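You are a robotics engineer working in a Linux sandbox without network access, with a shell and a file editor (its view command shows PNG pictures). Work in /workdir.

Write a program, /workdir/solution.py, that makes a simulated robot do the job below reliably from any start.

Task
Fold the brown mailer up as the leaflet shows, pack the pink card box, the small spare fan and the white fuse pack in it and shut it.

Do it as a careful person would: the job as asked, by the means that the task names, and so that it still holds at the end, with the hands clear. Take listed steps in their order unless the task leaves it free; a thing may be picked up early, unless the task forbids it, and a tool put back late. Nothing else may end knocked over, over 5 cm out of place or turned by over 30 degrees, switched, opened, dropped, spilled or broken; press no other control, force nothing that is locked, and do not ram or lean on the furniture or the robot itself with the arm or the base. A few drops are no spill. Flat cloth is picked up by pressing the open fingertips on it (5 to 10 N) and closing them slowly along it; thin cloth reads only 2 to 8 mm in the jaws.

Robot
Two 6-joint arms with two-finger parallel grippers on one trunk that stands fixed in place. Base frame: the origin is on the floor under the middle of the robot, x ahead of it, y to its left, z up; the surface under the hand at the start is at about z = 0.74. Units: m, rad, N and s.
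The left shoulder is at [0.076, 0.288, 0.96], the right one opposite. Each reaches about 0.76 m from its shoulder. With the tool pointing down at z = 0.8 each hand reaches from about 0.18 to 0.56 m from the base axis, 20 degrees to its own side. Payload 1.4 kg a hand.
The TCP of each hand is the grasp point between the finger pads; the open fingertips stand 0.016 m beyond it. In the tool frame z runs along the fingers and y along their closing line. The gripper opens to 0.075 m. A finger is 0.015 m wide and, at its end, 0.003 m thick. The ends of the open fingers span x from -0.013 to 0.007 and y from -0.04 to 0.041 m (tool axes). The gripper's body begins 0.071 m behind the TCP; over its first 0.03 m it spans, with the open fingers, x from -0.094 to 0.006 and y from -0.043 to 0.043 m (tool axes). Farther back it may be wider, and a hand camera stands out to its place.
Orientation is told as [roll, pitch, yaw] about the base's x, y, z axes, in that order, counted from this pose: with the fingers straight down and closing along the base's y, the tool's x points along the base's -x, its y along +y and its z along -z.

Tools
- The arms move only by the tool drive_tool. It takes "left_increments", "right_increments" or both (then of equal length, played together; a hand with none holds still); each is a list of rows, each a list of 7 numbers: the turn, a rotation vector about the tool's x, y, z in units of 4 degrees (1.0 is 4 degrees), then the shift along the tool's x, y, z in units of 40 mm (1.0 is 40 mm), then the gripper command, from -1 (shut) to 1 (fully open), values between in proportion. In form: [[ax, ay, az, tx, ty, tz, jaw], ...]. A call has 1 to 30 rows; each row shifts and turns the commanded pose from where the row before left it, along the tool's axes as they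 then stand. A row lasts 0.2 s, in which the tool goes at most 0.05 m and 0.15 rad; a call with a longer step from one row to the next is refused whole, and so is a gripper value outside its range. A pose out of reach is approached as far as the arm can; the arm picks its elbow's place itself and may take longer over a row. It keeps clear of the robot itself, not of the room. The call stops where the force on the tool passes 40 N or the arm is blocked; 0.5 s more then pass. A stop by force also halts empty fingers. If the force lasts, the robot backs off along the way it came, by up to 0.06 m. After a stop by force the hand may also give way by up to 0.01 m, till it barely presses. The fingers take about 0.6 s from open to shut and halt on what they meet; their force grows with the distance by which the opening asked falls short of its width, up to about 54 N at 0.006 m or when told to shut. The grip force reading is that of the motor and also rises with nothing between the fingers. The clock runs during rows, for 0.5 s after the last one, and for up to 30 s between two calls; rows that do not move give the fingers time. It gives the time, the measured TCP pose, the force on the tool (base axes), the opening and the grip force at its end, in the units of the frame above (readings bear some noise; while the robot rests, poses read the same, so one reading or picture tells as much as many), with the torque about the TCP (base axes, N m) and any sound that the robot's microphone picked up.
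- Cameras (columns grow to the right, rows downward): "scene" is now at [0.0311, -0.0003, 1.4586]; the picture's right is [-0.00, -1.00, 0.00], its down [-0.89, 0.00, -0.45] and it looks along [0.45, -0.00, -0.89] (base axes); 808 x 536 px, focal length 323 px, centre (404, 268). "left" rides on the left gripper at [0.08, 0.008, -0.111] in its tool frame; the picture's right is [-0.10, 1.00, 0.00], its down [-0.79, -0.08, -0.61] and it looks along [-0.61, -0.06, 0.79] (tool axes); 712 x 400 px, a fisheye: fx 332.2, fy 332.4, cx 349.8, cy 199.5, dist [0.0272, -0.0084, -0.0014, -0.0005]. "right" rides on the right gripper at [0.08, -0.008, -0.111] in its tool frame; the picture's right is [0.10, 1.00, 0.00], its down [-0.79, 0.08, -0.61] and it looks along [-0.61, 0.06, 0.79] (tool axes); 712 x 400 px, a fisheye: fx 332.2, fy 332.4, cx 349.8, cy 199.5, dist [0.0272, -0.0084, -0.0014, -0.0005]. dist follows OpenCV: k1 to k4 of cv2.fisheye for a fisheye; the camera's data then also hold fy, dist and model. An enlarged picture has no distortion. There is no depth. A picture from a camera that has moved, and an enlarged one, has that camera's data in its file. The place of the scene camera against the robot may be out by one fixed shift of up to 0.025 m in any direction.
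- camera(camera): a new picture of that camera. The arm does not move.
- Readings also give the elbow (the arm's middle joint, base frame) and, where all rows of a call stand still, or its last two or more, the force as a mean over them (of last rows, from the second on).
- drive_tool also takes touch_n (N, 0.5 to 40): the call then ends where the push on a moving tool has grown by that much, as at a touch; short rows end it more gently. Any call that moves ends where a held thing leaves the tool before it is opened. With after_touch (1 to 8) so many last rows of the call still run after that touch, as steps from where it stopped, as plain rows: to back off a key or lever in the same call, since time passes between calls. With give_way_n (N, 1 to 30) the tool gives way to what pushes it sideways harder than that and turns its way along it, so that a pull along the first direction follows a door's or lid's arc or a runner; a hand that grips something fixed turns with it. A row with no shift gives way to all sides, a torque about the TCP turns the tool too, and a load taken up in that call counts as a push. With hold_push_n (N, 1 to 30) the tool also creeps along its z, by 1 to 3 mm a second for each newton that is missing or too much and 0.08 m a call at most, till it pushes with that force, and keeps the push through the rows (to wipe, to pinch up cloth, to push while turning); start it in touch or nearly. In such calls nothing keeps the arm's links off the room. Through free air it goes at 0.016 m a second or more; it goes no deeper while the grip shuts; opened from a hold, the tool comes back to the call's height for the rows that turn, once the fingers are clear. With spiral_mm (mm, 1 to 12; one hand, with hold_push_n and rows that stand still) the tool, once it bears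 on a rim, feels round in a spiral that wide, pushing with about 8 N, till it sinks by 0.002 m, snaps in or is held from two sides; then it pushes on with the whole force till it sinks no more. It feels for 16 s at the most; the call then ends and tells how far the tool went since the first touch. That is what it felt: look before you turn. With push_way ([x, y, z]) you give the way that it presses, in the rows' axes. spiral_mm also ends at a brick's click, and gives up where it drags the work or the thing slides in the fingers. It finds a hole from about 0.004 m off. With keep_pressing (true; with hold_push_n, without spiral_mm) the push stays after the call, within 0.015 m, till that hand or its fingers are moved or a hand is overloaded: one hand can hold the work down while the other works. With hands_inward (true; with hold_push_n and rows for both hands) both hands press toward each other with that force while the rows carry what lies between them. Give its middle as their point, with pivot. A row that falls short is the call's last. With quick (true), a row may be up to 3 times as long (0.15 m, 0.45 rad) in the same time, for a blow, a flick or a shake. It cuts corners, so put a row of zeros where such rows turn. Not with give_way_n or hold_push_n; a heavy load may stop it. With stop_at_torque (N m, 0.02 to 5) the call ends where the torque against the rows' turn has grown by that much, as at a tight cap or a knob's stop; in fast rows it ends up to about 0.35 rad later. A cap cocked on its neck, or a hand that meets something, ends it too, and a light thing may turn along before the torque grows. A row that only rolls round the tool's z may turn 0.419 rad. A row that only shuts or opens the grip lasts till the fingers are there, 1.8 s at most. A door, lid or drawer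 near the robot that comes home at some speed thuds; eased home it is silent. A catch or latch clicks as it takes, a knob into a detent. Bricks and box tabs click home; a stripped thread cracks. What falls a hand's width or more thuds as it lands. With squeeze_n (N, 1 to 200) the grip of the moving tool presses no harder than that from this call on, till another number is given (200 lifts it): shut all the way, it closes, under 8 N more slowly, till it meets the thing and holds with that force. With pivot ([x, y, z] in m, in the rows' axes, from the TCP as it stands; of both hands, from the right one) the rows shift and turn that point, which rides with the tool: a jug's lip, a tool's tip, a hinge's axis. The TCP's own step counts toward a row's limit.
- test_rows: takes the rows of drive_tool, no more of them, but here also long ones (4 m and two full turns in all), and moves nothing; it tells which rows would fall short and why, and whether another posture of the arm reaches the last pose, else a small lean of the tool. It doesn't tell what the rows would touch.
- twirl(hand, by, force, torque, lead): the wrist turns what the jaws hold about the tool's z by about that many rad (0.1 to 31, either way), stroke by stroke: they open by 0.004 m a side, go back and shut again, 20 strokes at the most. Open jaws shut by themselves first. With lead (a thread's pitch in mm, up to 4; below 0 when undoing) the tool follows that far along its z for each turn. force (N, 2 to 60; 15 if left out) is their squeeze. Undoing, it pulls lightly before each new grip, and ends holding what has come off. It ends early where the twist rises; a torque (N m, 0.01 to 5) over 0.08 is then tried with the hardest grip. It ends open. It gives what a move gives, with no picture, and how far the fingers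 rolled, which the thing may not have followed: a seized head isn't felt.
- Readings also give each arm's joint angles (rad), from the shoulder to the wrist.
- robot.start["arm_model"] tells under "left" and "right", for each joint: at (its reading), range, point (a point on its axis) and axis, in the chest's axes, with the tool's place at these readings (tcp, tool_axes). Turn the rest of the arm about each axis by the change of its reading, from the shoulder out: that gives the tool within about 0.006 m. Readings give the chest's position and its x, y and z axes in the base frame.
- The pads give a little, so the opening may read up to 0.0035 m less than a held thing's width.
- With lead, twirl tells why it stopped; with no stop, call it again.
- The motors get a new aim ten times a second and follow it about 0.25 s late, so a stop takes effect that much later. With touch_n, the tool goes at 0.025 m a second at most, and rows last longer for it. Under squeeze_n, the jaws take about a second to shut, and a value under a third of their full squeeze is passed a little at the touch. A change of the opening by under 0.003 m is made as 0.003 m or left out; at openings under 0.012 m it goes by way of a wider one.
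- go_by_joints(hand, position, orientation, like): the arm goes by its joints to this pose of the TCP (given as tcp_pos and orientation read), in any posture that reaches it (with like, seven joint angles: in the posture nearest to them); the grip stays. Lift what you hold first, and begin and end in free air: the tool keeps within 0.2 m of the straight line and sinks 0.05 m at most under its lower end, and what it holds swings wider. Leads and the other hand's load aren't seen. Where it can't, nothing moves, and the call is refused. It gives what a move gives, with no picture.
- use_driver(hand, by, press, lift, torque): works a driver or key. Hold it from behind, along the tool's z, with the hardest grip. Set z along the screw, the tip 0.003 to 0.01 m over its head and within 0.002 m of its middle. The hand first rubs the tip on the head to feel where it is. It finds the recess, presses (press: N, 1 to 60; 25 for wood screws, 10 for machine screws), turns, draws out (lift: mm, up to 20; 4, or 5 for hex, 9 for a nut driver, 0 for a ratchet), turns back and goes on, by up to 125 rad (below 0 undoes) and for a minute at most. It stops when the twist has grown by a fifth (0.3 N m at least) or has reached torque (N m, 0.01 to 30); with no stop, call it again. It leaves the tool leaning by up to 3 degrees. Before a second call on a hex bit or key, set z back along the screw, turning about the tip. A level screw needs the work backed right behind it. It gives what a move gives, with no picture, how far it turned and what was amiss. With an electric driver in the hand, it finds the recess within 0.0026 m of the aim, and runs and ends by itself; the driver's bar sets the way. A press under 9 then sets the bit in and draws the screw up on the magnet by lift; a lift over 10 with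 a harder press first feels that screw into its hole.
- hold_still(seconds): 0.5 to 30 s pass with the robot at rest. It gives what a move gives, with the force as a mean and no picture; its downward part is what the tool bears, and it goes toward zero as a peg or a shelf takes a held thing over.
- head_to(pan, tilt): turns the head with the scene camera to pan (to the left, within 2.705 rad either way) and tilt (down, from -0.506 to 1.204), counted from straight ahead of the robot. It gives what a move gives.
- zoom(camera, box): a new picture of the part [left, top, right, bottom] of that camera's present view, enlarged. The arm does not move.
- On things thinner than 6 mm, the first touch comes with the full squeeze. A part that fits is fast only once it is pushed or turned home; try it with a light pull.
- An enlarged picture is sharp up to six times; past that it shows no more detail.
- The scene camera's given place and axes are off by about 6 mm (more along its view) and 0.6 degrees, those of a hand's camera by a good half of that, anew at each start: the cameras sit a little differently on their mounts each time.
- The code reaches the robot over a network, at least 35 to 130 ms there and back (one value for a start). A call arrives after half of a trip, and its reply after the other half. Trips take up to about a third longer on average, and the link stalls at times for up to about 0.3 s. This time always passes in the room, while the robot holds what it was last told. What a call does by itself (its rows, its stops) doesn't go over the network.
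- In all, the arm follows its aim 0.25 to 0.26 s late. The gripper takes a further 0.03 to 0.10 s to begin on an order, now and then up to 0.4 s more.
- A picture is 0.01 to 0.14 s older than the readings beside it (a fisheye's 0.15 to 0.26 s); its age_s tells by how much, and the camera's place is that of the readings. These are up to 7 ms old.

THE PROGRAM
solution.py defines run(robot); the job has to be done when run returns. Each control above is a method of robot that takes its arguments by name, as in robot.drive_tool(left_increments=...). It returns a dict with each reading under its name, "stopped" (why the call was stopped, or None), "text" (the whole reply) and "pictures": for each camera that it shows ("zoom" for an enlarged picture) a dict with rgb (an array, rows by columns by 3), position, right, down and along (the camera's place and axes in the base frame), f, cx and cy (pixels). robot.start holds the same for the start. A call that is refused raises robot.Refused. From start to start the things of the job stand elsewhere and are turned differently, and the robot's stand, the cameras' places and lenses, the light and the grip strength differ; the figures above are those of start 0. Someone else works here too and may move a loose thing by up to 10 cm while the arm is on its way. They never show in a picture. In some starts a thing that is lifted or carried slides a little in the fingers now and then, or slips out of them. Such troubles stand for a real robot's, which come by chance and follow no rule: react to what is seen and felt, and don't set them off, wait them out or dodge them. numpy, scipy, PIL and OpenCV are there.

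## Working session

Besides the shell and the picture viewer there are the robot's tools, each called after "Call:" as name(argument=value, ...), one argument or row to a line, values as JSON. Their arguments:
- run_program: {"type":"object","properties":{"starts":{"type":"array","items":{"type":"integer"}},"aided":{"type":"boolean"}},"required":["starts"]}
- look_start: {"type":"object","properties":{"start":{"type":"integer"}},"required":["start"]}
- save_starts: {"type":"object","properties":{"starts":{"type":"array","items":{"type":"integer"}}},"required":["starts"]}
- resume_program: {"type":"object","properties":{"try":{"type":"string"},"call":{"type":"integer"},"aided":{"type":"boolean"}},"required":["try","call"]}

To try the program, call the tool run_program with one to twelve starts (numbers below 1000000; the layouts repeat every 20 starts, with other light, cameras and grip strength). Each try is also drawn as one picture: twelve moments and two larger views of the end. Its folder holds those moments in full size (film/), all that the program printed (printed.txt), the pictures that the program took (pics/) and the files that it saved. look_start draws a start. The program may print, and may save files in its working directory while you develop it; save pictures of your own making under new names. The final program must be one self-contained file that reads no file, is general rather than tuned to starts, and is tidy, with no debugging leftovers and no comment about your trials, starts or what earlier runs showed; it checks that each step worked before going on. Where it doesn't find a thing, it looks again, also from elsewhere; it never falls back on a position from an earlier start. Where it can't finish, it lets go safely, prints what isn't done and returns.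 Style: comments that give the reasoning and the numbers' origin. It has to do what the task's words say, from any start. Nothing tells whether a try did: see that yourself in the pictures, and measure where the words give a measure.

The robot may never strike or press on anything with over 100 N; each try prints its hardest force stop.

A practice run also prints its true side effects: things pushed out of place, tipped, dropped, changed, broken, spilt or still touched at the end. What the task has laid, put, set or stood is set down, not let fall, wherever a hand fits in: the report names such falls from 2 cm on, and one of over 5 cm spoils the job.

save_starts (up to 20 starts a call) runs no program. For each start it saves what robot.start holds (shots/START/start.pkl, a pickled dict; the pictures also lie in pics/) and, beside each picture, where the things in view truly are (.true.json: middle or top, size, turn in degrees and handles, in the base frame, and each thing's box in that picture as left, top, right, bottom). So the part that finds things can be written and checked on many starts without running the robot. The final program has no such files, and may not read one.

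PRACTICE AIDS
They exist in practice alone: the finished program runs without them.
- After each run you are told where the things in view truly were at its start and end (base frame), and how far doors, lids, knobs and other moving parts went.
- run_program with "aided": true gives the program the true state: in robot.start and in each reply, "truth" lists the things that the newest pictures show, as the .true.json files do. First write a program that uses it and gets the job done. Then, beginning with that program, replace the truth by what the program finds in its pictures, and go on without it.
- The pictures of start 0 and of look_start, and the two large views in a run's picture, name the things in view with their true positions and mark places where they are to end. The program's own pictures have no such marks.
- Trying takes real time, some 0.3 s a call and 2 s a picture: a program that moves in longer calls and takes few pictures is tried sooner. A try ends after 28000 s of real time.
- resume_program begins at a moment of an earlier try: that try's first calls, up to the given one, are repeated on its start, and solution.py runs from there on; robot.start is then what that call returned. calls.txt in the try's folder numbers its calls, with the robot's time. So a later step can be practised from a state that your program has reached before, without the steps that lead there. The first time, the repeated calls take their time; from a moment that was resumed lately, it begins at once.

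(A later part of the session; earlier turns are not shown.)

Call:
run_program(
  starts=[0,1,2,7],
  aided=true,
)

```text
start 0: the program ran to its end; ended at 780 s after 306 calls; force stops 0; side effects: none; picture: runs/062_start0/film.png
truly, at the start (base frame, m): brown mailer middle [0.323, -0.016, 0.741], turned -94.0 degrees; pink card box middle [0.43, -0.286, 0.748], turned 121.0 degrees; brown mailer inside top [0.327, -0.016, 0.743], turned -94.0 degrees; small spare fan middle [0.427, 0.31, 0.748], turned -158.0 degrees; white fuse pack middle [0.508, -0.228, 0.748], turned 112.0 degrees; brown mailer right inner wall middle [0.311, -0.204, 0.741], turned to -0.0 degrees (shut 90.0, open 0.0); brown mailer left outer wall middle [0.331, 0.104, 0.741], turned to -0.0 degrees (shut 90.0, open 0.0); brown mailer right wall top middle [0.313, -0.171, 0.741], turned to -0.0 degrees (shut 90.0, open 0.0); brown mailer left wall top middle [0.333, 0.138, 0.741], turned to -0.0 degrees (shut 90.0, open 0.0); brown mailer left front ear middle [0.249, 0.096, 0.741], turned to -0.0 degrees (shut 90.0, open 0.0); brown mailer left back ear middle [0.412, 0.086, 0.741], turned to 0.0 degrees (shut 90.0, open 0.0); brown mailer right outer wall middle [0.316, -0.136, 0.741], turned to -0.0 degrees (shut 90.0, open 0.0); brown mailer left inner wall middle [0.335, 0.172, 0.741], turned to -0.0 degrees (shut 90.0, open 0.0); brown mailer right back ear middle [0.398, -0.129, 0.741], turned to 0.0 degrees (shut 90.0, open 0.0); brown mailer front wall middle [0.241, -0.011, 0.741], turned to -0.0 degrees (shut 90.0, open 0.0); brown mailer back wall middle [0.406, -0.021, 0.741], turned to -0.0 degrees (shut 90.0, open 0.0)
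truly, at the end (base frame, m): brown mailer middle [0.494, 0.019, 0.742], turned -102.0 degrees; pink card box middle [0.402, -0.355, 0.748], turned 179.0 degrees; brown mailer inside top [0.498, 0.018, 0.743], turned -102.0 degrees; small spare fan middle [0.412, 0.349, 0.748], turned -180.0 degrees; white fuse pack middle [0.509, -0.356, 0.748], turned 179.0 degrees; brown mailer left front ear middle [0.462, 0.136, 0.771], turned to -0.9 degrees (shut 90.0, open 0.0); brown mailer left inner wall middle [0.533, 0.204, 0.742], turned to 0.7 degrees (shut 90.0, open 0.0)
truly, parts that move: brown mailer right inner wall turns from 90 (shut) to 0 (open) degrees: -0 at the start, -0 to 109.4 on the way, 104.4 at the end; brown mailer left outer wall turns from 90 (shut) to 0 (open) degrees: -0 at the start, -0 to 1.3 on the way, -0 at the end; brown mailer right wall top turns from 90 (shut) to 0 (open) degrees: -0 at the start, -0 to 91.7 on the way, 75 at the end; brown mailer left wall top turns from 90 (shut) to 0 (open) degrees: -0 at the start, -0 to 1.5 on the way, 0.6 at the end; brown mailer left front ear turns from 90 (shut) to 0 (open) degrees: -0 at the start, -8.6 to -0 on the way, -0.9 at the end; brown mailer left back ear turns from 90 (shut) to 0 (open) degrees: 0 at the start, -48.3 to 0.2 on the way, -21.2 at the end; brown mailer right outer wall turns from 90 (shut) to 0 (open) degrees: -0 at the start, -0 to 90.4 on the way, 89.7 at the end; brown mailer left inner wall turns from 90 (shut) to 0 (open) degrees: -0 at the start, -0 to 1.3 on the way, 0.7 at the end
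Stopped because the mailer does not look as it should. Not done: fold the right side, fold the left side, pack the pink card box, pack the small spare fan, pack the white fuse pack, fold the left wing, fold the right wing, bend the tuck, shut the lid

start 1: the program ran to its end; ended at 2226 s after 686 calls; force stops 0; side effects: none; picture: runs/062_start1/film.png
truly, at the start (base frame, m): brown mailer middle [0.552, -0.088, 0.741], turned 70.0 degrees; pink card box middle [0.397, -0.379, 0.748], turned -32.0 degrees; brown mailer inside top [0.548, -0.087, 0.743], turned 70.0 degrees; small spare fan middle [0.401, 0.22, 0.748], turned -72.0 degrees; brown mailer tuck flap middle [0.324, -0.007, 0.741], turned to -0.0 degrees (shut 90.0, open 0.0); brown mailer lid middle [0.397, -0.033, 0.741], turned to -0.0 degrees (shut 90.0, open 0.0); brown mailer left lid wing middle [0.364, -0.127, 0.741], turned to 0.0 degrees (shut 90.0, open 0.0); brown mailer right lid wing middle [0.431, 0.061, 0.741], turned to 0.0 degrees (shut 90.0, open 0.0); brown mailer left back ear middle [0.439, -0.162, 0.741], turned to 0.0 degrees (shut 90.0, open 0.0); brown mailer left inner wall middle [0.489, -0.266, 0.741], turned to -0.0 degrees (shut 90.0, open 0.0); brown mailer left wall top middle [0.501, -0.234, 0.741], turned to -0.0 degrees (shut 90.0, open 0.0); brown mailer left outer wall middle [0.512, -0.201, 0.741], turned to -0.0 degrees (shut 90.0, open 0.0); brown mailer back wall middle [0.474, -0.06, 0.741], turned to -0.0 degrees (shut 90.0, open 0.0); brown mailer right back ear middle [0.511, 0.041, 0.741], turned to 0.0 degrees (shut 90.0, open 0.0); brown mailer left front ear middle [0.593, -0.216, 0.741], turned to -0.0 degrees (shut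 90.0, open 0.0); brown mailer right outer wall middle [0.592, 0.025, 0.741], turned to -0.0 degrees (shut 90.0, open 0.0)
truly, at the end (base frame, m): brown mailer middle [0.46, -0.057, 0.741], turned -82.0 degrees; pink card box middle [0.397, -0.379, 0.748], turned -32.0 degrees; brown mailer inside top [0.464, -0.056, 0.743], turned -82.0 degrees; small spare fan middle [0.404, 0.353, 0.748], turned -90.0 degrees; white fuse pack middle [0.638, -0.361, 0.748], turned -39.0 degrees; brown mailer right front ear middle [0.443, -0.145, 0.772], turned to 89.5 degrees (shut 90.0, open 0.0); brown mailer right wall top middle [0.472, -0.141, 0.805], turned to 78.7 degrees (shut 90.0, open 0.0); brown mailer left inner wall middle [0.434, 0.13, 0.742], turned to 0.8 degrees (shut 90.0, open 0.0)
truly, parts that move: brown mailer tuck flap turns from 90 (shut) to 0 (open) degrees: -0 at the start, -0.1 to 0.1 on the way, 0 at the end; brown mailer lid turns from 90 (shut) to 0 (open) degrees: -0 at the start, -50.8 to 3.9 on the way, -16.1 at the end; brown mailer left lid wing turns from 90 (shut) to 0 (open) degrees: 0 at the start, 0 to 12.5 on the way, 0.8 at the end; brown mailer right lid wing turns from 90 (shut) to 0 (open) degrees: 0 at the start, 0 to 0.5 on the way, 0.2 at the end; brown mailer left back ear turns from 90 (shut) to 0 (open) degrees: 0 at the start, -38.2 to 0.2 on the way, -15.4 at the end; brown mailer left inner wall turns from 90 (shut) to 0 (open) degrees: -0 at the start, -0 to 1.2 on the way, 0.8 at the end; brown mailer left wall top turns from 90 (shut) to 0 (open) degrees: -0 at the start, -0 to 1.5 on the way, 0.7 at the end; brown mailer left outer wall turns from 90 (shut) to 0 (open) degrees: -0 at the start, -0.9 to 1.4 on the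 way, 0.1 at the end
Stopped because an ear does not stay folded. Not done: fold the left side, pack the pink card box, pack the small spare fan, pack the white fuse pack, fold the left wing, fold the right wing, bend the tuck, shut the lid

start 2: the program ran to its end; ended at 895 s after 335 calls; force stops 0; side effects: none; picture: runs/062_start2/film.png
truly, at the start (base frame, m): brown mailer middle [0.496, -0.114, 0.741], turned -109.0 degrees; pink card box middle [0.568, -0.359, 0.748], turned 101.0 degrees; brown mailer inside top [0.5, -0.116, 0.743], turned -109.0 degrees; small spare fan middle [0.45, 0.184, 0.748], turned 99.0 degrees; white fuse pack middle [0.49, -0.401, 0.748], turned -113.0 degrees; brown mailer left front ear middle [0.455, 0.014, 0.741], turned to -0.0 degrees (shut 90.0, open 0.0); brown mailer front wall middle [0.418, -0.087, 0.741], turned to 0.0 degrees (shut 90.0, open 0.0); brown mailer right front ear middle [0.383, -0.189, 0.741], turned to -0.0 degrees (shut 90.0, open 0.0); brown mailer left outer wall middle [0.536, -0.001, 0.741], turned to -0.0 degrees (shut 90.0, open 0.0); brown mailer left wall top middle [0.547, 0.032, 0.741], turned to -0.0 degrees (shut 90.0, open 0.0); brown mailer left inner wall middle [0.558, 0.064, 0.741], turned to -0.0 degrees (shut 90.0, open 0.0); brown mailer right inner wall middle [0.433, -0.292, 0.741], turned to -0.0 degrees (shut 90.0, open 0.0); brown mailer right outer wall middle [0.456, -0.227, 0.741], turned to -0.0 degrees (shut 90.0, open 0.0); brown mailer left back ear middle [0.608, -0.04, 0.741], turned to 0.0 degrees (shut 90.0, open 0.0); brown mailer right wall top middle [0.445, -0.26, 0.741], turned to -0.0 degrees (shut 90.0, open 0.0); brown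 mailer back wall middle [0.574, -0.142, 0.741], turned to -0.0 degrees (shut 90.0, open 0.0)
truly, at the end (base frame, m): brown mailer middle [0.487, 0.026, 0.741], turned -101.0 degrees; pink card box middle [0.568, -0.359, 0.748], turned 101.0 degrees; brown mailer inside top [0.491, 0.025, 0.743], turned -101.0 degrees; small spare fan middle [0.447, 0.356, 0.748], turned 91.0 degrees; white fuse pack middle [0.49, -0.401, 0.748], turned -113.0 degrees; brown mailer left front ear middle [0.445, 0.143, 0.769], turned to -0.9 degrees (shut 90.0, open 0.0); brown mailer left inner wall middle [0.522, 0.211, 0.743], turned to 0.9 degrees (shut 90.0, open 0.0); brown mailer left wall top middle [0.516, 0.178, 0.742], turned to 0.9 degrees (shut 90.0, open 0.0)
truly, parts that move: brown mailer left front ear turns from 90 (shut) to 0 (open) degrees: -0 at the start, -5.5 to -0 on the way, -0.9 at the end; brown mailer front wall turns from 90 (shut) to 0 (open) degrees: 0 at the start, 0 to 137.5 on the way, 67.3 at the end; brown mailer right front ear turns from 90 (shut) to 0 (open) degrees: -0 at the start, -5.5 to 154.8 on the way, 89.4 at the end; brown mailer left outer wall turns from 90 (shut) to 0 (open) degrees: -0 at the start, -0 to 1.5 on the way, 0.4 at the end; brown mailer left wall top turns from 90 (shut) to 0 (open) degrees: -0 at the start, -0 to 1.5 on the way, 0.9 at the end; brown mailer left inner wall turns from 90 (shut) to 0 (open) degrees: -0 at the start, -0 to 1.3 on the way, 0.9 at the end; brown mailer right inner wall turns from 90 (shut) to 0 (open) degrees: -0 at the start, -0 to 122.2 on the way, 70.9 at the end; brown mailer right outer wall turns from 90 (shut) to 0 (open) degrees: -0 at the start, -0 to 92.4 on the way, 61.9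 at the end
Stopped because stopped in row 3 (right hand): the arm was blocked. Not done: fold the right side, fold the left side, pack the pink card box, pack the small spare fan, pack the white fuse pack, fold the left wing, fold the right wing, bend the tuck, shut the lid

start 7: the program ran to its end; ended at 970 s after 358 calls; force stops 0; side effects: none; picture: runs/062_start7/film.png
truly, at the start (base frame, m): brown mailer middle [0.471, -0.017, 0.741], turned -84.0 degrees; pink card box middle [0.396, -0.326, 0.748], turned 34.0 degrees; brown mailer inside top [0.475, -0.017, 0.743], turned -84.0 degrees; small spare fan middle [0.555, 0.193, 0.748], turned 56.0 degrees; white fuse pack middle [0.508, -0.331, 0.748], turned 91.0 degrees; brown mailer right front ear middle [0.401, -0.132, 0.741], turned to -0.0 degrees (shut 90.0, open 0.0); brown mailer right inner wall middle [0.49, -0.205, 0.741], turned to -0.0 degrees (shut 90.0, open 0.0); brown mailer right wall top middle [0.487, -0.171, 0.741], turned to -0.0 degrees (shut 90.0, open 0.0); brown mailer right outer wall middle [0.483, -0.136, 0.741], turned to -0.0 degrees (shut 90.0, open 0.0); brown mailer front wall middle [0.389, -0.026, 0.741], turned to 0.0 degrees (shut 90.0, open 0.0); brown mailer right back ear middle [0.563, -0.116, 0.741], turned to 0.0 degrees (shut 90.0, open 0.0); brown mailer left inner wall middle [0.451, 0.171, 0.741], turned to -0.0 degrees (shut 90.0, open 0.0); brown mailer left front ear middle [0.379, 0.082, 0.741], turned to -0.0 degrees (shut 90.0, open 0.0); brown mailer back wall middle [0.554, -0.008, 0.741], turned to -0.0 degrees (shut 90.0, open 0.0); brown mailer left wall top middle [0.455, 0.137, 0.741], turned to -0.0 degrees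 (shut 90.0, open 0.0); brown mailer right lid wing middle [0.645, -0.1, 0.741], turned to 0.0 degrees (shut 90.0, open 0.0)
truly, at the end (base frame, m): brown mailer middle [0.464, -0.069, 0.741], turned -82.0 degrees; pink card box middle [0.362, -0.447, 0.748], turned 7.0 degrees; brown mailer inside top [0.468, -0.068, 0.743], turned -82.0 degrees; small spare fan middle [0.41, 0.349, 0.748], turned -1.0 degrees; white fuse pack middle [0.44, -0.391, 0.748], turned 87.0 degrees; brown mailer right front ear middle [0.446, -0.157, 0.772], turned to 89.4 degrees (shut 90.0, open 0.0); brown mailer right wall top middle [0.476, -0.153, 0.805], turned to 81.3 degrees (shut 90.0, open 0.0)
truly, parts that move: brown mailer right front ear turns from 90 (shut) to 0 (open) degrees: -0 at the start, -9.1 to 147.6 on the way, 89.4 at the end; brown mailer right inner wall turns from 90 (shut) to 0 (open) degrees: -0 at the start, -0 to 109.8 on the way, 98 at the end; brown mailer right wall top turns from 90 (shut) to 0 (open) degrees: -0 at the start, -0 to 98.9 on the way, 81.3 at the end; brown mailer right outer wall turns from 90 (shut) to 0 (open) degrees: -0 at the start, -0 to 90.4 on the way, 89.6 at the end; brown mailer front wall turns from 90 (shut) to 0 (open) degrees: 0 at the start, 0 to 139.3 on the way, 88.6 at the end; brown mailer right back ear turns from 90 (shut) to 0 (open) degrees: 0 at the start, -61.4 to 147.6 on the way, 89.4 at the end; brown mailer left inner wall turns from 90 (shut) to 0 (open) degrees: -0 at the start, -0 to 1.2 on the way, 0.8 at the end; brown mailer left front ear turns from 90 (shut) to 0 (open) degrees: -0 at the start, -9.1 to -0 on the way, -0.7 at the end
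Stopped because an ear does not stay folded. Not done: fold the left side, pack the pink card box, pack the small spare fan, pack the white fuse pack, fold the left wing, fold the right wing, bend the tuck, shut the lid
```

```bash
cd /workdir; grep -v -e '   search' -e '   fit' runs/062_start7/log.txt | cut -c1-230
```

```text
== 0 look round and calibrate the arms
   seen #4 wrong236 n215 x=473(+1.5~0.1) y=-18(-0.7~0.1) yaw=-84(-0.0~0.0)
   seen #19 wrong238 n215 x=473(+1.6~0.1) y=-18(-0.8~0.1) yaw=-84(-0.0~0.0)
   seen #34 wrong233 n212 x=473(+1.5~0.1) y=-18(-0.7~0.1) yaw=-84(-0.0~0.0)
CAL cost 37 28 worst rms [0.8 0.9 1.  1.1] blank err [-0.9, 2.5, 0.1]
CAL cost 36 28 worst rms [0.8 0.9 1.  1.1] blank err [-0.9, 2.6, 0.1]
MARK s1 231.7
== 1 move the things out of the way
   seen #37 wrong198 n391 x=470(-0.9~0.1) y=-14(+2.6~0.1) yaw=-84(+0.1~0.0)
   item pink [ 396.2 -325.1   34. ] err [0.2 0.9] -0.0 true z 0.0 tilt 0 in box 
   item black [552.9 196.5  56.2] err [-2.1  3.5] 0.2 true z 0.0 tilt 0 in box 
   item white [ 508.2 -329.7   91.9] err [0.2 1.3] 0.9 true z 0.0 tilt 0 in box 
   aside white [ 508.2 -329.7   91.9] -> [ 492. -354.    0.] 180 0
   item white [ 508.7 -330.    91.7] err [0.7 1. ] 0.7 true z 0.0 tilt 0 in box 
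253 grip white r[321,6,27] g0.0 F[0,0,2] x=471 y=-17 yaw=-84
253 TROUBLE the white fuse pack is not in the jaws l[-507,-204,212] g75.2 F[-1,0,1] r[321,6,27] g0.0 F[0,0,2] 
['do:1833', 'clear_the_middle:1757', 'set_aside:1744', 'pick:1700', 'check_grip:1706']
== 1 move the things out of the way
   seen #46 wrong194 n390 x=470(-0.9~0.1) y=-14(+2.6~0.1) yaw=-84(+0.1~0.0)
   item pink [ 396.2 -325.1   34. ] err [0.2 0.9] -0.0 true z 0.0 tilt 0 in box 
   item black [552.9 196.5  56.1] err [-2.1  3.5] 0.1 true z 0.0 tilt 0 in box 
   item white [ 440.1 -389.5   87.8] err [0.1 1.5] 0.8 true z 0.0 tilt 0 in box 
   aside pink [ 396.2 -325.1   34. ] -> [ 360. -450.    0.] 145 38
   item pink [ 398.2 -324.6   33.8] err [2.2 1.4] -0.2 true z 0.0 tilt 0 in box 
283 grip pink r[300,-103,32] g47.2 F[-1,0,2] 
286 grip pink r[421,-156,33] g47.2 F[2,2,-2] 
288 grip pink r[419,-157,6] g47.2 F[0,1,-5] 
   aside black [552.9 196.5  56.1] -> [408. 354.   0.] 180 15
   item black [552.5 197.6  56.4] err [-2.5  4.6] 0.4 true z 0.0 tilt 0 in box 
317 grip black l[-202,104,28] g49.6 F[-1,-1,1] 
325 grip black l[-372,-24,31] g49.6 F[0,-3,1] 
327 grip black l[-372,-24,4] g49.6 F[1,1,-4] 
MARK s2 337.1
== 2 fold the front wall
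   seen #57 wrong199 n390 x=470(-0.9~0.1) y=-14(+2.6~0.1) yaw=-84(+0.1~0.0)
   stroke [470.1 -14.4 -83.9] -> [377.5   0.  -87. ] [-73.  209.3] [133.2 -53.3]
   seen #58 wrong196 n350 x=470(-0.9~0.1) y=-14(+2.6~0.1) yaw=-84(+0.1~0.0)
   lags [-2.5 -5.7  0. ] [-4.4  5.4  0. ]
   lags [-1.  -3.8  0. ] [-0.3  2.9  0. ]
   seen #59 wrong78 n305 x=379(-1.6~0.1) y=-9(+1.6~0.1) yaw=-90(+0.7~0.0)
385 slid x=381 y=-11 yaw=-91
   seen #60 wrong22 n169 x=379(-1.5~0.1) y=-9(+1.7~0.1) yaw=-90(+0.6~0.0)
417 front 75 r[48,-66,47] g75.2 F[-2,6,0] front=72
418 sweep 85 f3.5 r[48,-58,48] g75.2 F[-3,8,-3] front=81
419 sweep 96 f3.7 r[47,-47,49] g75.2 F[-2,7,-1] front=95
420 sweep 108 f3.8 r[48,-35,47] g75.2 F[-1,6,-1] front=110
421 sweep 120 f3.6 r[47,-27,42] g75.2 F[-1,7,-2] front=122
422 sweep 132 f3.5 r[47,-19,37] g74.8 F[0,6,-3] front=134
423 sweep 143 f3.6 r[47,-16,33] g75.2 F[-4,9,-8] feR=-6 front=139 feL=-6
423 front top r[47,-16,33] g75.2 F[-4,9,-8] 
458 front feR=-1 front=83 feL=-1
   seen #61 wrong90 n350 x=381(-1.2~0.1) y=-10(+1.7~0.1) yaw=-90(+0.5~0.0)
   seen #62 wrong45 n265 x=381(-1.2~0.1) y=-10(+1.7~0.1) yaw=-90(+0.5~0.0)
470 pinched wall l[-54,-53,28] g2.4 F[2,1,-2] y=-13 front=90
MARK s3 470.8
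== 3 crease the back wall
474 carried l[-55,-51,29] g2.4 F[2,5,-1] x=366 y=-17 yaw=-107
   held [ 365.7  -14.4 -106.4]
   seen #63 wrong36 n244 x=365(-0.8~0.1) y=-15(+2.2~0.1) yaw=-106(+0.5~0.0) back=-1(-0.9~0.4) lid=2(+1.5~0.6)
492 base up l[-56,3,117] g2.4 F[2,9,4] x=390 y=-24 z=45 tilt=57 front=42 back=56
   seen #64 wrong36 n258 x=364(-0.8~0.1) y=-14(+1.4~0.2) yaw=-106(-0.3~0.0) back=23(-3.9~1.1) lid=7(+7.0~1.8)
MARK s4 515.4
== 4 fold the back wall
519 carried l[-55,-51,31] g2.4 F[0,3,-2] y=21 z=2 yaw=-131 tilt=2 front=89 back=26
   held [ 389.9   24.1 -130.9]
   seen #65 wrong0 n265 x=390(-1.2~0.2) y=23(+1.9~0.2) yaw=-131(-0.2~0.1) back=22(-3.0~1.0) lid=4(+3.4~1.5)
   seen #66 wrong0 n231 x=383(-1.0~0.2) y=25(+1.5~0.2) yaw=-131(+0.7~0.1) back=25(-0.1~1.1) lid=2(+1.6~1.6)
535 pinched lid r[61,168,56] g2.4 F[-3,-2,-1] x=384 y=24 tilt=0 front=68 lid=2
538 sweep 45 f1.0 r[62,146,87] g2.0 F[1,-6,0] back=41
540 sweep 62 f1.4 r[62,120,108] g2.4 F[1,-6,-1] back=55
542 sweep 80 f2.1 r[61,87,123] g2.4 F[-1,-4,-2] back=71 lid=4
544 sweep 98 f3.0 r[62,51,128] g2.4 F[0,-4,-5] z=0 back=88 lid=2
546 sweep 110 f3.7 r[62,39,127] g2.4 F[-3,-4,-8] back=96 lid=-3
547 sweep 122 f4.8 r[62,23,123] g2.4 F[-4,-2,-15] back=109 lid=-13
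548 sweep 134 f5.7 r[63,0,109] g2.4 F[-5,1,-10] back=134 lid=-40
549 sweep 145 f5.1 r[63,-5,105] g2.4 F[-10,0,-15] beR=-4 back=139 beL=-4 lid=-42
550 sweep 153 f5.4 r[62,-8,101] g2.4 F[-13,2,-20] beR=-9 back=142 beL=-9
551 sweep 160 f6.4 r[63,-13,95] g2.4 F[-15,2,-22] beR=-16 back=145 beL=-16 lid=-44
552 sweep 160 f7.4 r[63,-15,94] g2.4 F[-13,1,-21] beR=-22 back=147 beL=-22 lid=-46
553 sweep 160 f8.3 r[63,-15,93] g2.4 F[-13,1,-20] beR=-26 beL=-26
563 held r[62,-19,86] g2.4 F[-4,0,-11] beR=-61 beL=-61 lid=-57
   seen #67 wrong1259 n181 x=384(-1.6~0.2) y=27(+2.5~0.2) yaw=-131(-0.0~0.1) back=92(+0.8~0.4) lid=-18(-1.5~0.6)
   seen #69 wrong1256 n181 x=384(-0.5~0.2) y=27(+2.4~0.2) yaw=-131(-0.0~0.1) back=92(+0.7~0.4) lid=-18(-1.5~0.6)
MARK s5 590.1
== 5 fold the right side
594 carried l[-56,-51,32] g2.4 F[0,3,0] x=462 y=37 z=2 yaw=-101 tilt=2 front=88 beR=-31 back=86 beL=-29 lid=-18
   held [ 460.6   39.3 -100.4]
   seen #70 wrong521 n201 x=462(+0.2~0.1) y=39(+2.0~0.1) yaw=-101(+0.4~0.0) back=86(-0.1~0.4) lid=-19(-1.6~1.0)
614 back_earR top x=460 y=40 tilt=0 front=86 beR=148 back=77
   seen #71 wrong56 n260 x=459(-0.9~0.1) y=43(+2.7~0.1) yaw=-100(+0.6~0.0) back=78(+0.5~0.4) lid=-18(-0.4~0.9) beR=86(-0.2~0.7)
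652 front_earR top feR=147 beR=86
   seen #72 wrong25 n255 x=459(-1.1~0.1) y=43(+2.6~0.1) yaw=-100(+0.7~0.0) back=78(+0.4~0.4) lid=-18(-0.4~1.0) feR=90(+3.8~12.0)
MARK earsR 672.0
687 pinched ear r[87,32,36] g2.8 F[0,2,1] feR=86 beR=89
   seen #73 wrong0 n274 x=459(-1.4~0.1) y=42(+2.5~0.1) yaw=-100(+0.6~0.0) back=92(+0.9~0.4) lid=-20(-2.2~0.7)
   seen #74 wrong1493 n170 x=454(-1.7~0.1) y=46(+3.0~0.1) yaw=-101(-0.6~0.1) outerR=21(+7.6~0.3)
   seen #76 wrong1513 n165 x=454(-1.7~0.1) y=46(+3.1~0.1) yaw=-101(-0.6~0.1) outerR=21(+7.7~0.3)
726 side up x=455 y=43 feR=89 innerR=5 topR=6 outerR=86 back=86
728 roll 50 z=0 innerR=12 topR=41 outerR=90
730 roll 90 innerR=10 topR=80
733 roll 130 innerR=25 topR=99
734 roll 160 innerR=60
738 squeeze 14 r[84,5,12] g14.4 F[-1,0,0] innerR=103 topR=71
741 squeeze 20 r[87,6,12] g8.8 F[3,-1,1] innerR=110
742 press 14 r[88,3,9] g8.8 F[0,1,-15] 
744 press 18 r[89,1,9] g8.8 F[2,-2,-18] 
745 press 22 r[89,-2,7] g8.8 F[1,0,-23] innerR=108
746 press 26 r[92,-2,3] g8.8 F[1,-1,-25] innerR=106 topR=74
   NOTE heard: click
747 press 30 r[93,-3,0] g8.8 F[-1,3,-28] innerR=99 topR=81
   seen #77 wrong7 n178 x=454(-1.0~0.1) y=46(+2.9~0.1) yaw=-101(+0.5~0.1) back=89(+0.7~0.5) lid=-20(-1.8~0.9) outerR=89(-0.8~0.3)
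MARK s6 763.4
== 6 fold the left side
   seen #78 wrong4 n180 x=454(-1.0~0.1) y=46(+2.9~0.1) yaw=-101(+0.5~0.1)
   seen #79 wrong0 n85 x=454(-1.0~0.1) y=47(+4.0~0.2) yaw=-101(+0.3~0.1)
777 pinched wall r[88,5,32] g8.4 F[-1,1,-2] front=88 back=88
792 carried r[85,0,31] g8.8 F[0,0,-2] x=457 y=-67 yaw=-82 topR=83
   held [460.2 -65.7 -81.7]
   seen #80 wrong606 n195 x=456(-0.8~0.1) y=-64(+3.2~0.1) yaw=-82(+0.2~0.1) back=89(+0.8~0.4) lid=-20(-1.4~0.9)
812 back_earL top innerR=98 beL=-31
   seen #81 wrong96 n223 x=456(-0.8~0.1) y=-65(+2.0~0.1) yaw=-82(+0.2~0.1) back=90(+1.1~0.4) lid=-21(-2.1~0.9) beL=-30(+0.9~0.5)
831 TROUBLE an ear does not stay folded l[-563,-162,212] g0.0 F[1,-1,0] r[86,2,29] g8.8 F[-1,0,-14] 
['do:1833', '<lambda>:1806', 'fold_side:1531', 'fold_ear:1451']
== 6 fold the left side
   seen #82 wrong36 n280 x=456(-0.6~0.1) y=-65(+3.0~0.1) yaw=-81(-0.4~0.0)
   seen #83 wrong165 n235 x=456(-0.8~0.1) y=-65(+3.0~0.1) yaw=-82(-0.5~0.1)
854 pinched wall r[89,1,30] g8.4 F[0,3,0] y=-70
856 carried r[85,0,31] g8.4 F[0,0,-1] x=462
   held [461.2 -66.4 -81.5]
   seen #84 wrong38 n220 x=461(-1.0~0.1) y=-66(+3.2~0.1) yaw=-81(-0.2~0.1) back=90(+1.4~0.4) lid=-22(-3.2~1.0)
876 back_earL top 
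   seen #85 wrong92 n223 x=461(-1.6~0.1) y=-66(+2.5~0.1) yaw=-82(-0.6~0.1) back=90(+1.1~0.4) lid=-20(-1.7~1.0) beL=-30(+0.9~0.5)
895 TROUBLE an ear does not stay folded l[-568,-165,211] g0.0 F[-3,2,3] r[87,-1,28] g8.4 F[1,1,-14] 
['do:1833', '<lambda>:1806', 'fold_side:1531', 'fold_ear:1451']
== 6 fold the left side
   seen #86 wrong41 n274 x=462(-1.3~0.1) y=-66(+2.6~0.1) yaw=-81(-0.2~0.0)
   seen #87 wrong170 n235 x=461(-1.5~0.1) y=-66(+2.6~0.1) yaw=-81(-0.3~0.1)
918 pinched wall r[90,1,29] g8.4 F[0,4,0] y=-72
920 carried r[85,0,30] g8.4 F[-1,-1,-2] y=-68 topR=82
   held [462.6 -65.9 -81.9]
   seen #88 wrong53 n212 x=462(-1.0~0.1) y=-65(+2.8~0.1) yaw=-81(-0.4~0.1) back=91(+1.6~0.4) lid=-22(-3.1~0.9)
940 back_earL top back=90
   seen #89 wrong679 n186 x=463(-1.2~0.1) y=-66(+2.5~0.1) yaw=-82(-0.4~0.1) back=90(+0.5~0.5) lid=-19(-0.4~1.2) beL=-2(+29.2~11.4)
959 TROUBLE an ear does not stay folded l[-563,-174,212] g0.0 F[-1,-1,2] r[87,-1,27] g8.4 F[0,0,-14] x=464
['do:1833', '<lambda>:1806', 'fold_side:1531', 'fold_ear:1451']
```

```bash
cd /workdir && grep -v -e '   search' -e '   fit' runs/062_start0/log.txt | sed -n '/== 2/,$p' | cut -c1-200; echo; echo; grep -v -e '   search' -e '   fit' runs/062_start2/log.txt | sed -n '/== 2/,$p' | cut -c1-200
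```

```text
== 2 fold the front wall
   seen #50 wrong0 n291 x=324(+0.8~0.1) y=-14(+1.5~0.1) yaw=-93(+0.5~0.0)
   stroke [323.8 -14.5 -93.5] -> [347.8   0.  -87. ] [-133.2  -53.3] [101 119]
   seen #51 wrong294 n197 x=324(+0.9~0.1) y=-14(+1.5~0.1) yaw=-94(+0.5~0.0)
   lags [ 6.6 -3.2  0. ] [-7.   0.7  0. ]
   lags [ 3.5 -2.7  0. ] [-5.9 -0.8  0. ]
   seen #52 wrong9 n305 x=347(+0.4~0.1) y=-1(+1.9~0.1) yaw=-87(+0.5~0.0)
389 slid x=347 y=-3 yaw=-87
   seen #53 wrong0 n198 x=347(+0.4~0.1) y=-1(+2.1~0.1) yaw=-87(+0.5~0.0)
420 front 75 r[50,-78,43] g75.0 F[1,6,-2] front=61
421 sweep 85 f3.5 r[49,-64,46] g75.0 F[-1,6,-2] front=74
422 sweep 96 f4.4 r[49,-48,47] g75.0 F[-2,7,-2] front=92
423 sweep 108 f4.6 r[49,-34,44] g75.0 F[-2,6,-2] front=112
424 sweep 120 f4.2 r[49,-26,40] g74.9 F[-3,7,-2] front=124
425 sweep 132 f3.7 r[49,-19,35] g74.9 F[0,6,-4] front=135
426 sweep 143 f3.5 r[49,-18,33] g74.9 F[-2,6,-8] feL=-5 front=138 feR=-5
426 front top r[49,-18,33] g74.9 F[-2,6,-8] 
460 front feL=-1 front=82 feR=-1
   seen #54 wrong0 n349 x=349(+0.8~0.1) y=-2(+2.2~0.1) yaw=-86(+0.3~0.0)
   seen #55 wrong0 n285 x=349(+0.8~0.1) y=-2(+2.2~0.1) yaw=-86(+0.2~0.0)
472 pinched wall l[-57,-52,29] g2.2 F[0,0,0] x=349 front=90
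MARK s3 473.2
== 3 crease the back wall
477 carried l[-55,-51,29] g2.2 F[1,4,0] x=367 y=-17 yaw=-106
   held [ 368.1  -12.8 -106.2]
   seen #56 wrong0 n287 x=368(+1.0~0.1) y=-16(+1.4~0.1) yaw=-106(+0.1~0.0) back=-1(-1.4~0.4) lid=2(+2.0~0.6)
494 base up l[-59,3,115] g2.2 F[1,7,3] x=391 y=-24 z=45 tilt=57 outerR=2 front=42 back=57
   seen #57 wrong0 n288 x=369(+1.3~0.1) y=-15(+0.6~0.1) yaw=-106(+0.4~0.0) back=20(-7.0~0.8) lid=11(+10.5~1.6)
MARK s4 517.2
== 4 fold the back wall
521 carried l[-58,-51,29] g2.2 F[0,4,-1] y=21 z=2 yaw=-131 tilt=1 front=90 back=26
   held [ 391.7   24.1 -131.2]
   seen #58 wrong7 n299 x=392(+1.0~0.2) y=22(+1.5~0.1) yaw=-131(+0.2~0.0) back=22(-3.9~0.9) lid=6(+5.3~1.4)
   seen #59 wrong0 n255 x=389(+0.5~0.2) y=24(+1.3~0.1) yaw=-131(+0.5~0.0) back=23(-2.0~0.9) lid=4(+3.6~1.5)
537 pinched lid r[62,167,53] g2.1 F[0,-3,0] x=389 y=23 front=68 back=23 lid=3
539 sweep 45 f1.0 r[62,145,86] g2.1 F[3,-7,2] back=40 lid=1
541 sweep 62 f1.5 r[63,119,106] g2.1 F[1,-6,-2] z=0 back=55 lid=3
544 sweep 80 f2.2 r[63,86,121] g2.1 F[1,-4,-1] back=71
546 sweep 98 f2.9 r[63,51,126] g2.1 F[3,-5,-4] back=88 lid=1
547 sweep 110 f3.6 r[63,39,125] g2.2 F[1,-4,-7] back=96 lid=-4
548 sweep 122 f4.6 r[63,24,122] g2.2 F[-4,-3,-13] back=108 lid=-13
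549 sweep 134 f5.6 r[63,2,108] g2.2 F[-4,0,-10] back=133 lid=-39
550 sweep 145 f5.0 r[63,-4,104] g2.1 F[-10,0,-15] beL=-3 beR=-3 back=138 lid=-42
551 sweep 153 f5.3 r[62,-11,101] g2.1 F[-13,1,-19] beL=-8 beR=-8 back=141
552 sweep 160 f6.0 r[62,-15,97] g2.2 F[-14,1,-21] beL=-15 beR=-15 back=144 lid=-44
553 sweep 160 f7.0 r[63,-14,95] g2.2 F[-13,1,-20] beL=-20 beR=-20 back=146
554 sweep 160 f8.0 r[63,-16,94] g2.2 F[-10,2,-20] beL=-24 beR=-24 back=148 lid=-47
564 held r[62,-18,89] g2.2 F[-5,2,-12] beL=-48 outerR=0 beR=-48 lid=-54
   seen #60 wrong871 n209 x=390(+0.8~0.2) y=26(+2.4~0.2) yaw=-132(+0.4~0.0) back=89(+1.0~0.4) lid=-19(-2.1~0.7)
MARK s5 587.9
== 5 fold the right side
592 carried l[-59,-51,29] g2.1 F[0,3,0] x=463 y=39 yaw=-100 beL=-21 beR=-23 front=89 back=84 lid=-18
   held [ 462.8   40.1 -100.1]
   seen #61 wrong230 n201 x=464(+0.8~0.1) y=41(+2.1~0.1) yaw=-100(+0.0~0.0) back=84(+0.2~0.4) lid=-19(-1.3~1.1)
612 back_earR top beR=144 front=86 back=73
   seen #62 wrong0 n228 x=464(+0.8~0.1) y=41(+2.0~0.1) yaw=-100(+0.1~0.0) back=74(+0.8~0.5) lid=-19(-1.0~1.8) beR=83(-0.8~0.7)
649 front_earR top beR=84 feR=154
   seen #63 wrong0 n226 x=464(+0.7~0.1) y=41(+2.2~0.1) yaw=-100(+0.2~0.0) back=74(+0.7~0.5) lid=-19(-0.5~1.7) feR=90(-0.3~12.0)
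MARK earsR 668.3
684 pinched ear r[86,29,34] g2.9 F[1,-1,-1] beR=90 feR=90
   seen #64 wrong0 n230 x=464(+0.5~0.1) y=41(+2.2~0.1) yaw=-100(+0.2~0.0) back=89(+0.0~0.4) lid=-18(+0.6~1.0)
   seen #65 wrong408 n139 x=461(+0.8~0.1) y=46(+3.8~0.1) yaw=-100(+0.1~0.1) outerR=19(+5.8~0.4)
721 side up x=460 y=42 innerR=5 topR=6 outerR=86 back=84
723 roll 50 innerR=11 topR=44 outerR=90
726 roll 90 topR=81
729 roll 130 innerR=40 topR=90
731 roll 160 innerR=67 topR=92
734 squeeze 14 r[82,2,14] g18.9 F[2,1,-1] innerR=91 topR=78
736 squeeze 20 r[86,1,14] g8.7 F[2,-2,1] innerR=109 topR=71
738 press 14 r[87,-2,11] g8.6 F[0,-1,-17] 
739 press 18 r[87,-2,11] g8.6 F[-2,2,-22] 
740 press 22 r[90,-4,9] g8.6 F[-2,2,-25] 
741 press 26 r[92,-6,4] g8.7 F[-1,1,-27] 
   NOTE stopped in row 3 (right hand): the arm was blocked; the commanded pose is now the measured one
743 TROUBLE stopped in row 3 (right hand): the arm was blocked l[-58,-52,27] g2.2 F[0,0,0] r[87,2,13] g8.7 F[1,-1,-1] innerR=106 topR=74
['do:1833', '<lambda>:1805', 'fold_side:1535', 'roll_side:1498', 'seat_tab:1516', 'move:791']
== 5 fold the right side
   seen #66 wrong28137 n15 x=456(-37.9~1.9) y=30(+10.9~0.7) yaw=-101(+0.5~1.1)
   seen #68 wrong27557 n11 x=634(+139.9~0.9) y=46(+26.8~0.8) yaw=157(-100.9~0.5)
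767 TROUBLE the mailer does not look as it should l[552,-236,184] g27.0 F[1,2,-1] r[188,627,214] g33.7 F[3,0,-1] x=494 y=19 yaw=-102 innerR=104 front=81 lid=-20
['do:1833', '<lambda>:1805', 'fold_side:1526', 'take:1274', 'look:951']
== 5 fold the right side
   seen #69 wrong27738 n10 x=632(+138.2~0.9) y=44(+25.2~0.8) yaw=156(-102.2~0.5)
   seen #71 wrong27473 n11 x=634(+140.3~0.9) y=46(+27.3~0.8) yaw=158(-99.8~0.5)
774 TROUBLE the mailer does not look as it should l[552,-239,184] g52.1 F[-1,0,-2] r[189,628,214] g33.7 F[1,0,-1] 
['do:1833', '<lambda>:1805', 'fold_side:1526', 'take:1274', 'look:951']


== 2 fold the front wall
   seen #46 wrong99 n300 x=489(-7.3~0.1) y=-117(-2.9~0.1) yaw=-110(-0.8~0.0)
   stroke [ 488.7 -116.9 -109.8] -> [473.5   0.  -87. ] [-133.2  -53.3] [101 119]
   seen #47 wrong94 n222 x=489(-7.2~0.1) y=-117(-2.9~0.1) yaw=-110(-0.8~0.0)
   lags [5.4 3.1 0. ] [-1.6  1.8  0. ]
   lags [ 3.  -6.7  0. ] [-2.1  0.7  0. ]
   seen #48 wrong82 n303 x=481(-6.1~0.1) y=-15(-2.0~0.1) yaw=-90(-0.3~0.0)
333 slid x=487 y=-13 yaw=-90
   seen #49 wrong20 n174 x=481(-5.9~0.1) y=-15(-2.0~0.1) yaw=-90(-0.3~0.0)
366 front 75 r[49,-67,48] g75.0 F[-2,7,0] front=72
367 sweep 85 f3.5 r[49,-60,49] g75.0 F[-1,7,-1] front=80
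368 sweep 96 f3.9 r[49,-47,49] g75.0 F[-2,9,-1] front=96
369 sweep 108 f4.0 r[49,-34,46] g75.0 F[-4,10,-1] front=113
370 sweep 120 f3.7 r[49,-27,42] g75.0 F[-2,8,-2] front=124
372 sweep 132 f3.6 r[49,-20,36] g75.0 F[-3,8,-3] front=135
372 sweep 143 f3.8 r[48,-18,34] g75.0 F[-3,9,-5] feL=-4 front=137 feR=-4
372 front top r[48,-18,34] g75.0 F[-3,9,-5] 
409 front feL=-1 front=82 feR=-1
   seen #50 wrong84 n350 x=482(-6.1~0.1) y=-16(-2.6~0.1) yaw=-90(-0.7~0.0)
   seen #51 wrong44 n299 x=482(-6.1~0.1) y=-16(-2.6~0.1) yaw=-90(-0.7~0.0)
422 pinched wall l[-58,-52,27] g2.1 F[0,0,-2] front=90
MARK s3 422.7
== 3 crease the back wall
426 carried l[-55,-52,30] g2.1 F[-1,0,-1] x=406 z=2 yaw=-106 front=88
   held [ 401.2  -13.6 -106. ]
   seen #52 wrong0 n189 x=400(-6.4~0.2) y=-16(-1.6~0.2) yaw=-106(-0.0~0.0) back=-1(-2.2~0.4) lid=2(+2.1~0.6)
445 base up l[-58,6,116] g2.1 F[0,8,3] x=431 y=-20 z=45 tilt=58 front=41 back=58
   seen #53 wrong0 n203 x=401(-6.0~0.2) y=-14(-2.4~0.2) yaw=-106(-0.1~0.0) back=20(-7.3~0.9) lid=10(+9.5~1.6)
MARK s4 469.8
== 4 fold the back wall
474 carried l[-57,-51,29] g2.1 F[-1,4,0] x=429 y=25 z=1 yaw=-131 tilt=1 front=89 back=26
   held [ 423.3   23.5 -131.1]
   seen #54 wrong0 n228 x=423(-6.3~0.2) y=23(-1.7~0.2) yaw=-131(-0.1~0.1) back=24(-2.0~1.0) lid=3(+3.1~1.5)
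   seen #55 wrong0 n215 x=422(-6.3~0.3) y=24(-2.6~0.2) yaw=-131(-0.4~0.1) back=26(-0.1~1.1) lid=2(+1.6~1.6)
490 pinched lid r[58,161,56] g2.1 F[0,-2,0] y=27 front=68 lid=2
492 sweep 45 f1.0 r[60,144,87] g2.1 F[2,-5,1] front=70 back=39
494 sweep 62 f1.2 r[60,119,108] g2.1 F[4,-7,0] back=53
497 sweep 80 f1.7 r[61,85,122] g2.1 F[1,-5,-2] back=70 lid=4
499 sweep 98 f2.3 r[61,51,126] g2.1 F[2,-5,-2] x=427 front=68 back=88 lid=1
500 sweep 110 f3.0 r[61,40,124] g2.1 F[0,-4,-5] back=95 lid=-2
501 sweep 122 f4.0 r[61,28,123] g2.1 F[2,-5,-5] back=102 lid=-7
502 sweep 134 f5.4 r[61,14,117] g2.1 F[-3,-1,-14] back=114 lid=-16
503 sweep 145 f6.7 r[61,-5,104] g2.1 F[0,-1,-11] back=135 lid=-37
504 sweep 153 f6.9 r[61,-9,101] g2.1 F[-4,2,-15] beL=-4 back=139 lid=-40 beR=-4
505 sweep 160 f7.6 r[61,-13,98] g2.1 F[-7,1,-20] beL=-9 back=142 lid=-42 beR=-9
506 sweep 160 f8.8 r[61,-15,95] g2.1 F[-7,0,-18] beL=-15 back=144 lid=-44 beR=-15
508 sweep 160 f9.6 r[61,-16,94] g2.1 F[-9,-1,-16] beL=-20 back=146 beR=-20
518 held r[61,-17,92] g2.1 F[-5,-1,-15] beL=-28 lid=-48 beR=-28
   seen #56 wrong294 n158 x=422(-6.3~0.2) y=27(-0.0~0.3) yaw=-132(-0.9~0.1) back=85(-0.5~0.4) lid=-17(-0.1~0.6)
MARK s5 541.1
== 5 fold the right side
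545 carried l[-58,-51,32] g2.1 F[-1,0,-1] x=469 y=44 z=3 yaw=-100 front=88 beL=-13 back=80 lid=-18 beR=-13
   held [ 464.6   41.6 -100.4]
   seen #57 wrong76 n220 x=464(-4.7~0.1) y=43(-1.3~0.1) yaw=-101(-0.7~0.0) back=79(-0.5~0.4) lid=-21(-3.6~0.8)
566 back_earR top z=0 front=86 back=67 beR=148
   seen #58 wrong38 n246 x=463(-6.4~0.1) y=44(-1.3~0.1) yaw=-101(-0.6~0.0) back=67(-0.4~0.4) lid=-17(+0.6~1.1) beR=88(+2.0~5.6)
604 front_earR top feR=154 beR=86
   seen #59 wrong0 n247 x=463(-6.5~0.1) y=44(-1.4~0.1) yaw=-101(-0.5~0.0) back=66(-0.9~0.5) lid=-16(+1.8~1.2) feR=90(-0.6~12.0)
MARK earsR 623.8
640 pinched ear r[85,36,38] g2.7 F[-1,1,0] feR=91 beR=90
   seen #60 wrong0 n262 x=463(-6.4~0.1) y=44(-1.2~0.1) yaw=-101(-0.5~0.0) back=86(+0.1~0.3) lid=-19(-1.2~0.6)
   seen #61 wrong1176 n155 x=459(-6.5~0.1) y=44(-0.7~0.1) yaw=-101(-1.0~0.1) outerR=24(+8.9~0.3)
678 side up x=466 y=46 innerR=5 outerR=88 topR=6 back=80
681 roll 50 innerR=11 outerR=90 topR=46
683 roll 90 innerR=24 topR=70
686 roll 130 innerR=56 topR=72
688 roll 160 innerR=86 topR=74
692 squeeze 14 r[85,1,13] g9.0 F[4,-3,1] innerR=112 topR=68 back=82
693 press 14 r[86,-3,8] g9.0 F[-2,1,-13] 
694 press 18 r[85,-3,6] g9.2 F[1,-1,-16] feR=90
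696 press 22 r[86,-5,1] g9.2 F[-1,2,-19] innerR=109 topR=71
697 press 26 r[88,-7,-1] g9.2 F[2,-1,-22] 
698 press 30 r[90,-8,-6] g9.2 F[0,0,-25] 
   seen #62 wrong60 n232 x=460(-6.2~0.1) y=45(-1.0~0.2) yaw=-101(-1.0~0.1) back=80(-0.1~0.4) lid=-20(-1.4~0.7) outerR=50(-1.9~0.3)
713 TROUBLE the side wall did not click into its slot l[-57,-54,25] g2.1 F[1,0,-14] r[550,-142,210] g26.1 F[0,-2,0] innerR=64 outerR=52 topR=41 beR=87
['do:1833', '<lambda>:1805', 'fold_side:1535', 'roll_side:1503']
== 5 fold the right side
   seen #63 wrong184 n272 x=460(-6.3~0.1) y=45(-1.0~0.1) yaw=-101(-1.0~0.0)
   seen #64 wrong30 n242 x=460(-6.2~0.1) y=45(-1.1~0.1) yaw=-101(-1.0~0.1)
737 pinched wall l[-56,-52,27] g2.1 F[1,0,-1] x=464 front=89 back=79
740 carried l[-55,-51,29] g2.1 F[0,3,0] x=467 y=40 z=2
   held [ 462.4   39.7 -100.2]
   seen #65 wrong0 n202 x=462(-4.6~0.1) y=39(-1.3~0.1) yaw=-100(-0.4~0.1) back=78(-0.3~0.4) lid=-22(-2.8~0.9)
MARK earsR 743.3
   seen #66 wrong0 n223 x=460(-6.5~0.1) y=41(-0.9~0.1) yaw=-101(-0.6~0.1) outerR=49(-2.1~0.3)
762 side up y=42 z=0 front=86 outerR=60
764 roll 50 outerR=72
767 roll 90 innerR=73 outerR=82 beR=98
769 roll 130 feR=99 innerR=103 outerR=91 topR=16 beR=111
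771 roll 160 feR=105 innerR=110 topR=14 beR=107
774 squeeze 14 r[86,-5,7] g9.2 F[4,-1,3] feR=90 innerR=118 topR=61 beR=90
776 press 14 r[86,-9,3] g9.2 F[2,-2,-14] 
777 press 18 r[86,-9,2] g9.2 F[2,-1,-18] 
779 press 22 r[87,-10,1] g9.2 F[1,1,-23] 
780 press 26 r[89,-13,-1] g9.2 F[-1,1,-25] topR=62
781 press 30 r[90,-15,-6] g9.2 F[1,-1,-26] 
   seen #67 wrong60 n228 x=460(-6.7~0.1) y=41(-0.9~0.2) yaw=-101(-0.8~0.1) back=79(-0.2~0.4) lid=-21(-1.5~0.9) outerR=50(-2.3~0.3)
796 TROUBLE the side wall did not click into its slot l[-56,-54,24] g2.1 F[0,0,-10] r[546,-146,210] g26.1 F[0,-1,1] innerR=70 outerR=52 topR=36 lid=-20 beR=87
['do:1833', '<lambda>:1805', 'fold_side:1535', 'roll_side:1503']
== 5 fold the right side
   seen #68 wrong175 n270 x=461(-6.3~0.1) y=41(-1.1~0.1) yaw=-101(-0.8~0.0)
   seen #69 wrong30 n243 x=461(-6.4~0.1) y=41(-1.1~0.1) yaw=-101(-0.8~0.0)
820 pinched wall l[-56,-52,28] g2.1 F[1,0,-2] x=465 front=90
823 carried l[-55,-51,29] g2.1 F[0,5,-1] x=469 y=39 z=2 back=77
   held [ 463.4   37.9 -100.6]
   seen #70 wrong0 n199 x=464(-5.3~0.1) y=38(-1.5~0.1) yaw=-101(-0.6~0.1) back=77(-0.4~0.4) lid=-22(-1.9~0.9)
MARK earsR 826.4
   seen #71 wrong0 n227 x=463(-6.2~0.1) y=38(-1.2~0.1) yaw=-101(-0.9~0.1) outerR=49(-2.4~0.3)
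845 side up front=87 outerR=57
848 roll 50 z=0 outerR=70
850 roll 90 innerR=90 outerR=81 topR=24 beR=100
852 roll 130 feR=105 innerR=97 outerR=91 topR=18 back=82 beR=124
855 roll 160 front=85 feR=127 innerR=99
859 squeeze 14 r[67,-1,46] g45.7 F[0,4,-10] feR=120 innerR=105 topR=13 beR=116
861 squeeze 20 r[69,-1,46] g41.8 F[-1,4,-11] feR=115 innerR=111 topR=10 beR=110
863 squeeze 28 r[84,1,27] g8.5 F[-3,2,-2] feR=90 innerR=122 topR=57 back=80 beR=90
865 press 14 r[85,0,23] g8.5 F[0,0,-22] innerR=120 topR=60
866 press 18 r[85,-1,22] g8.5 F[-3,4,-25] 
868 press 22 r[88,-4,16] g8.5 F[-1,1,-27] 
869 press 26 r[89,-5,15] g8.5 F[0,1,-31] innerR=118
   NOTE stopped in row 3 (right hand): the arm was blocked; the commanded pose is now the measured one
870 TROUBLE stopped in row 3 (right hand): the arm was blocked l[-55,-51,27] g2.1 F[0,1,-2] r[86,3,26] g8.5 F[0,0,-1] topR=62
['do:1833', '<lambda>:1805', 'fold_side:1535', 'roll_side:1498', 'seat_tab:1516', 'move:791']
```

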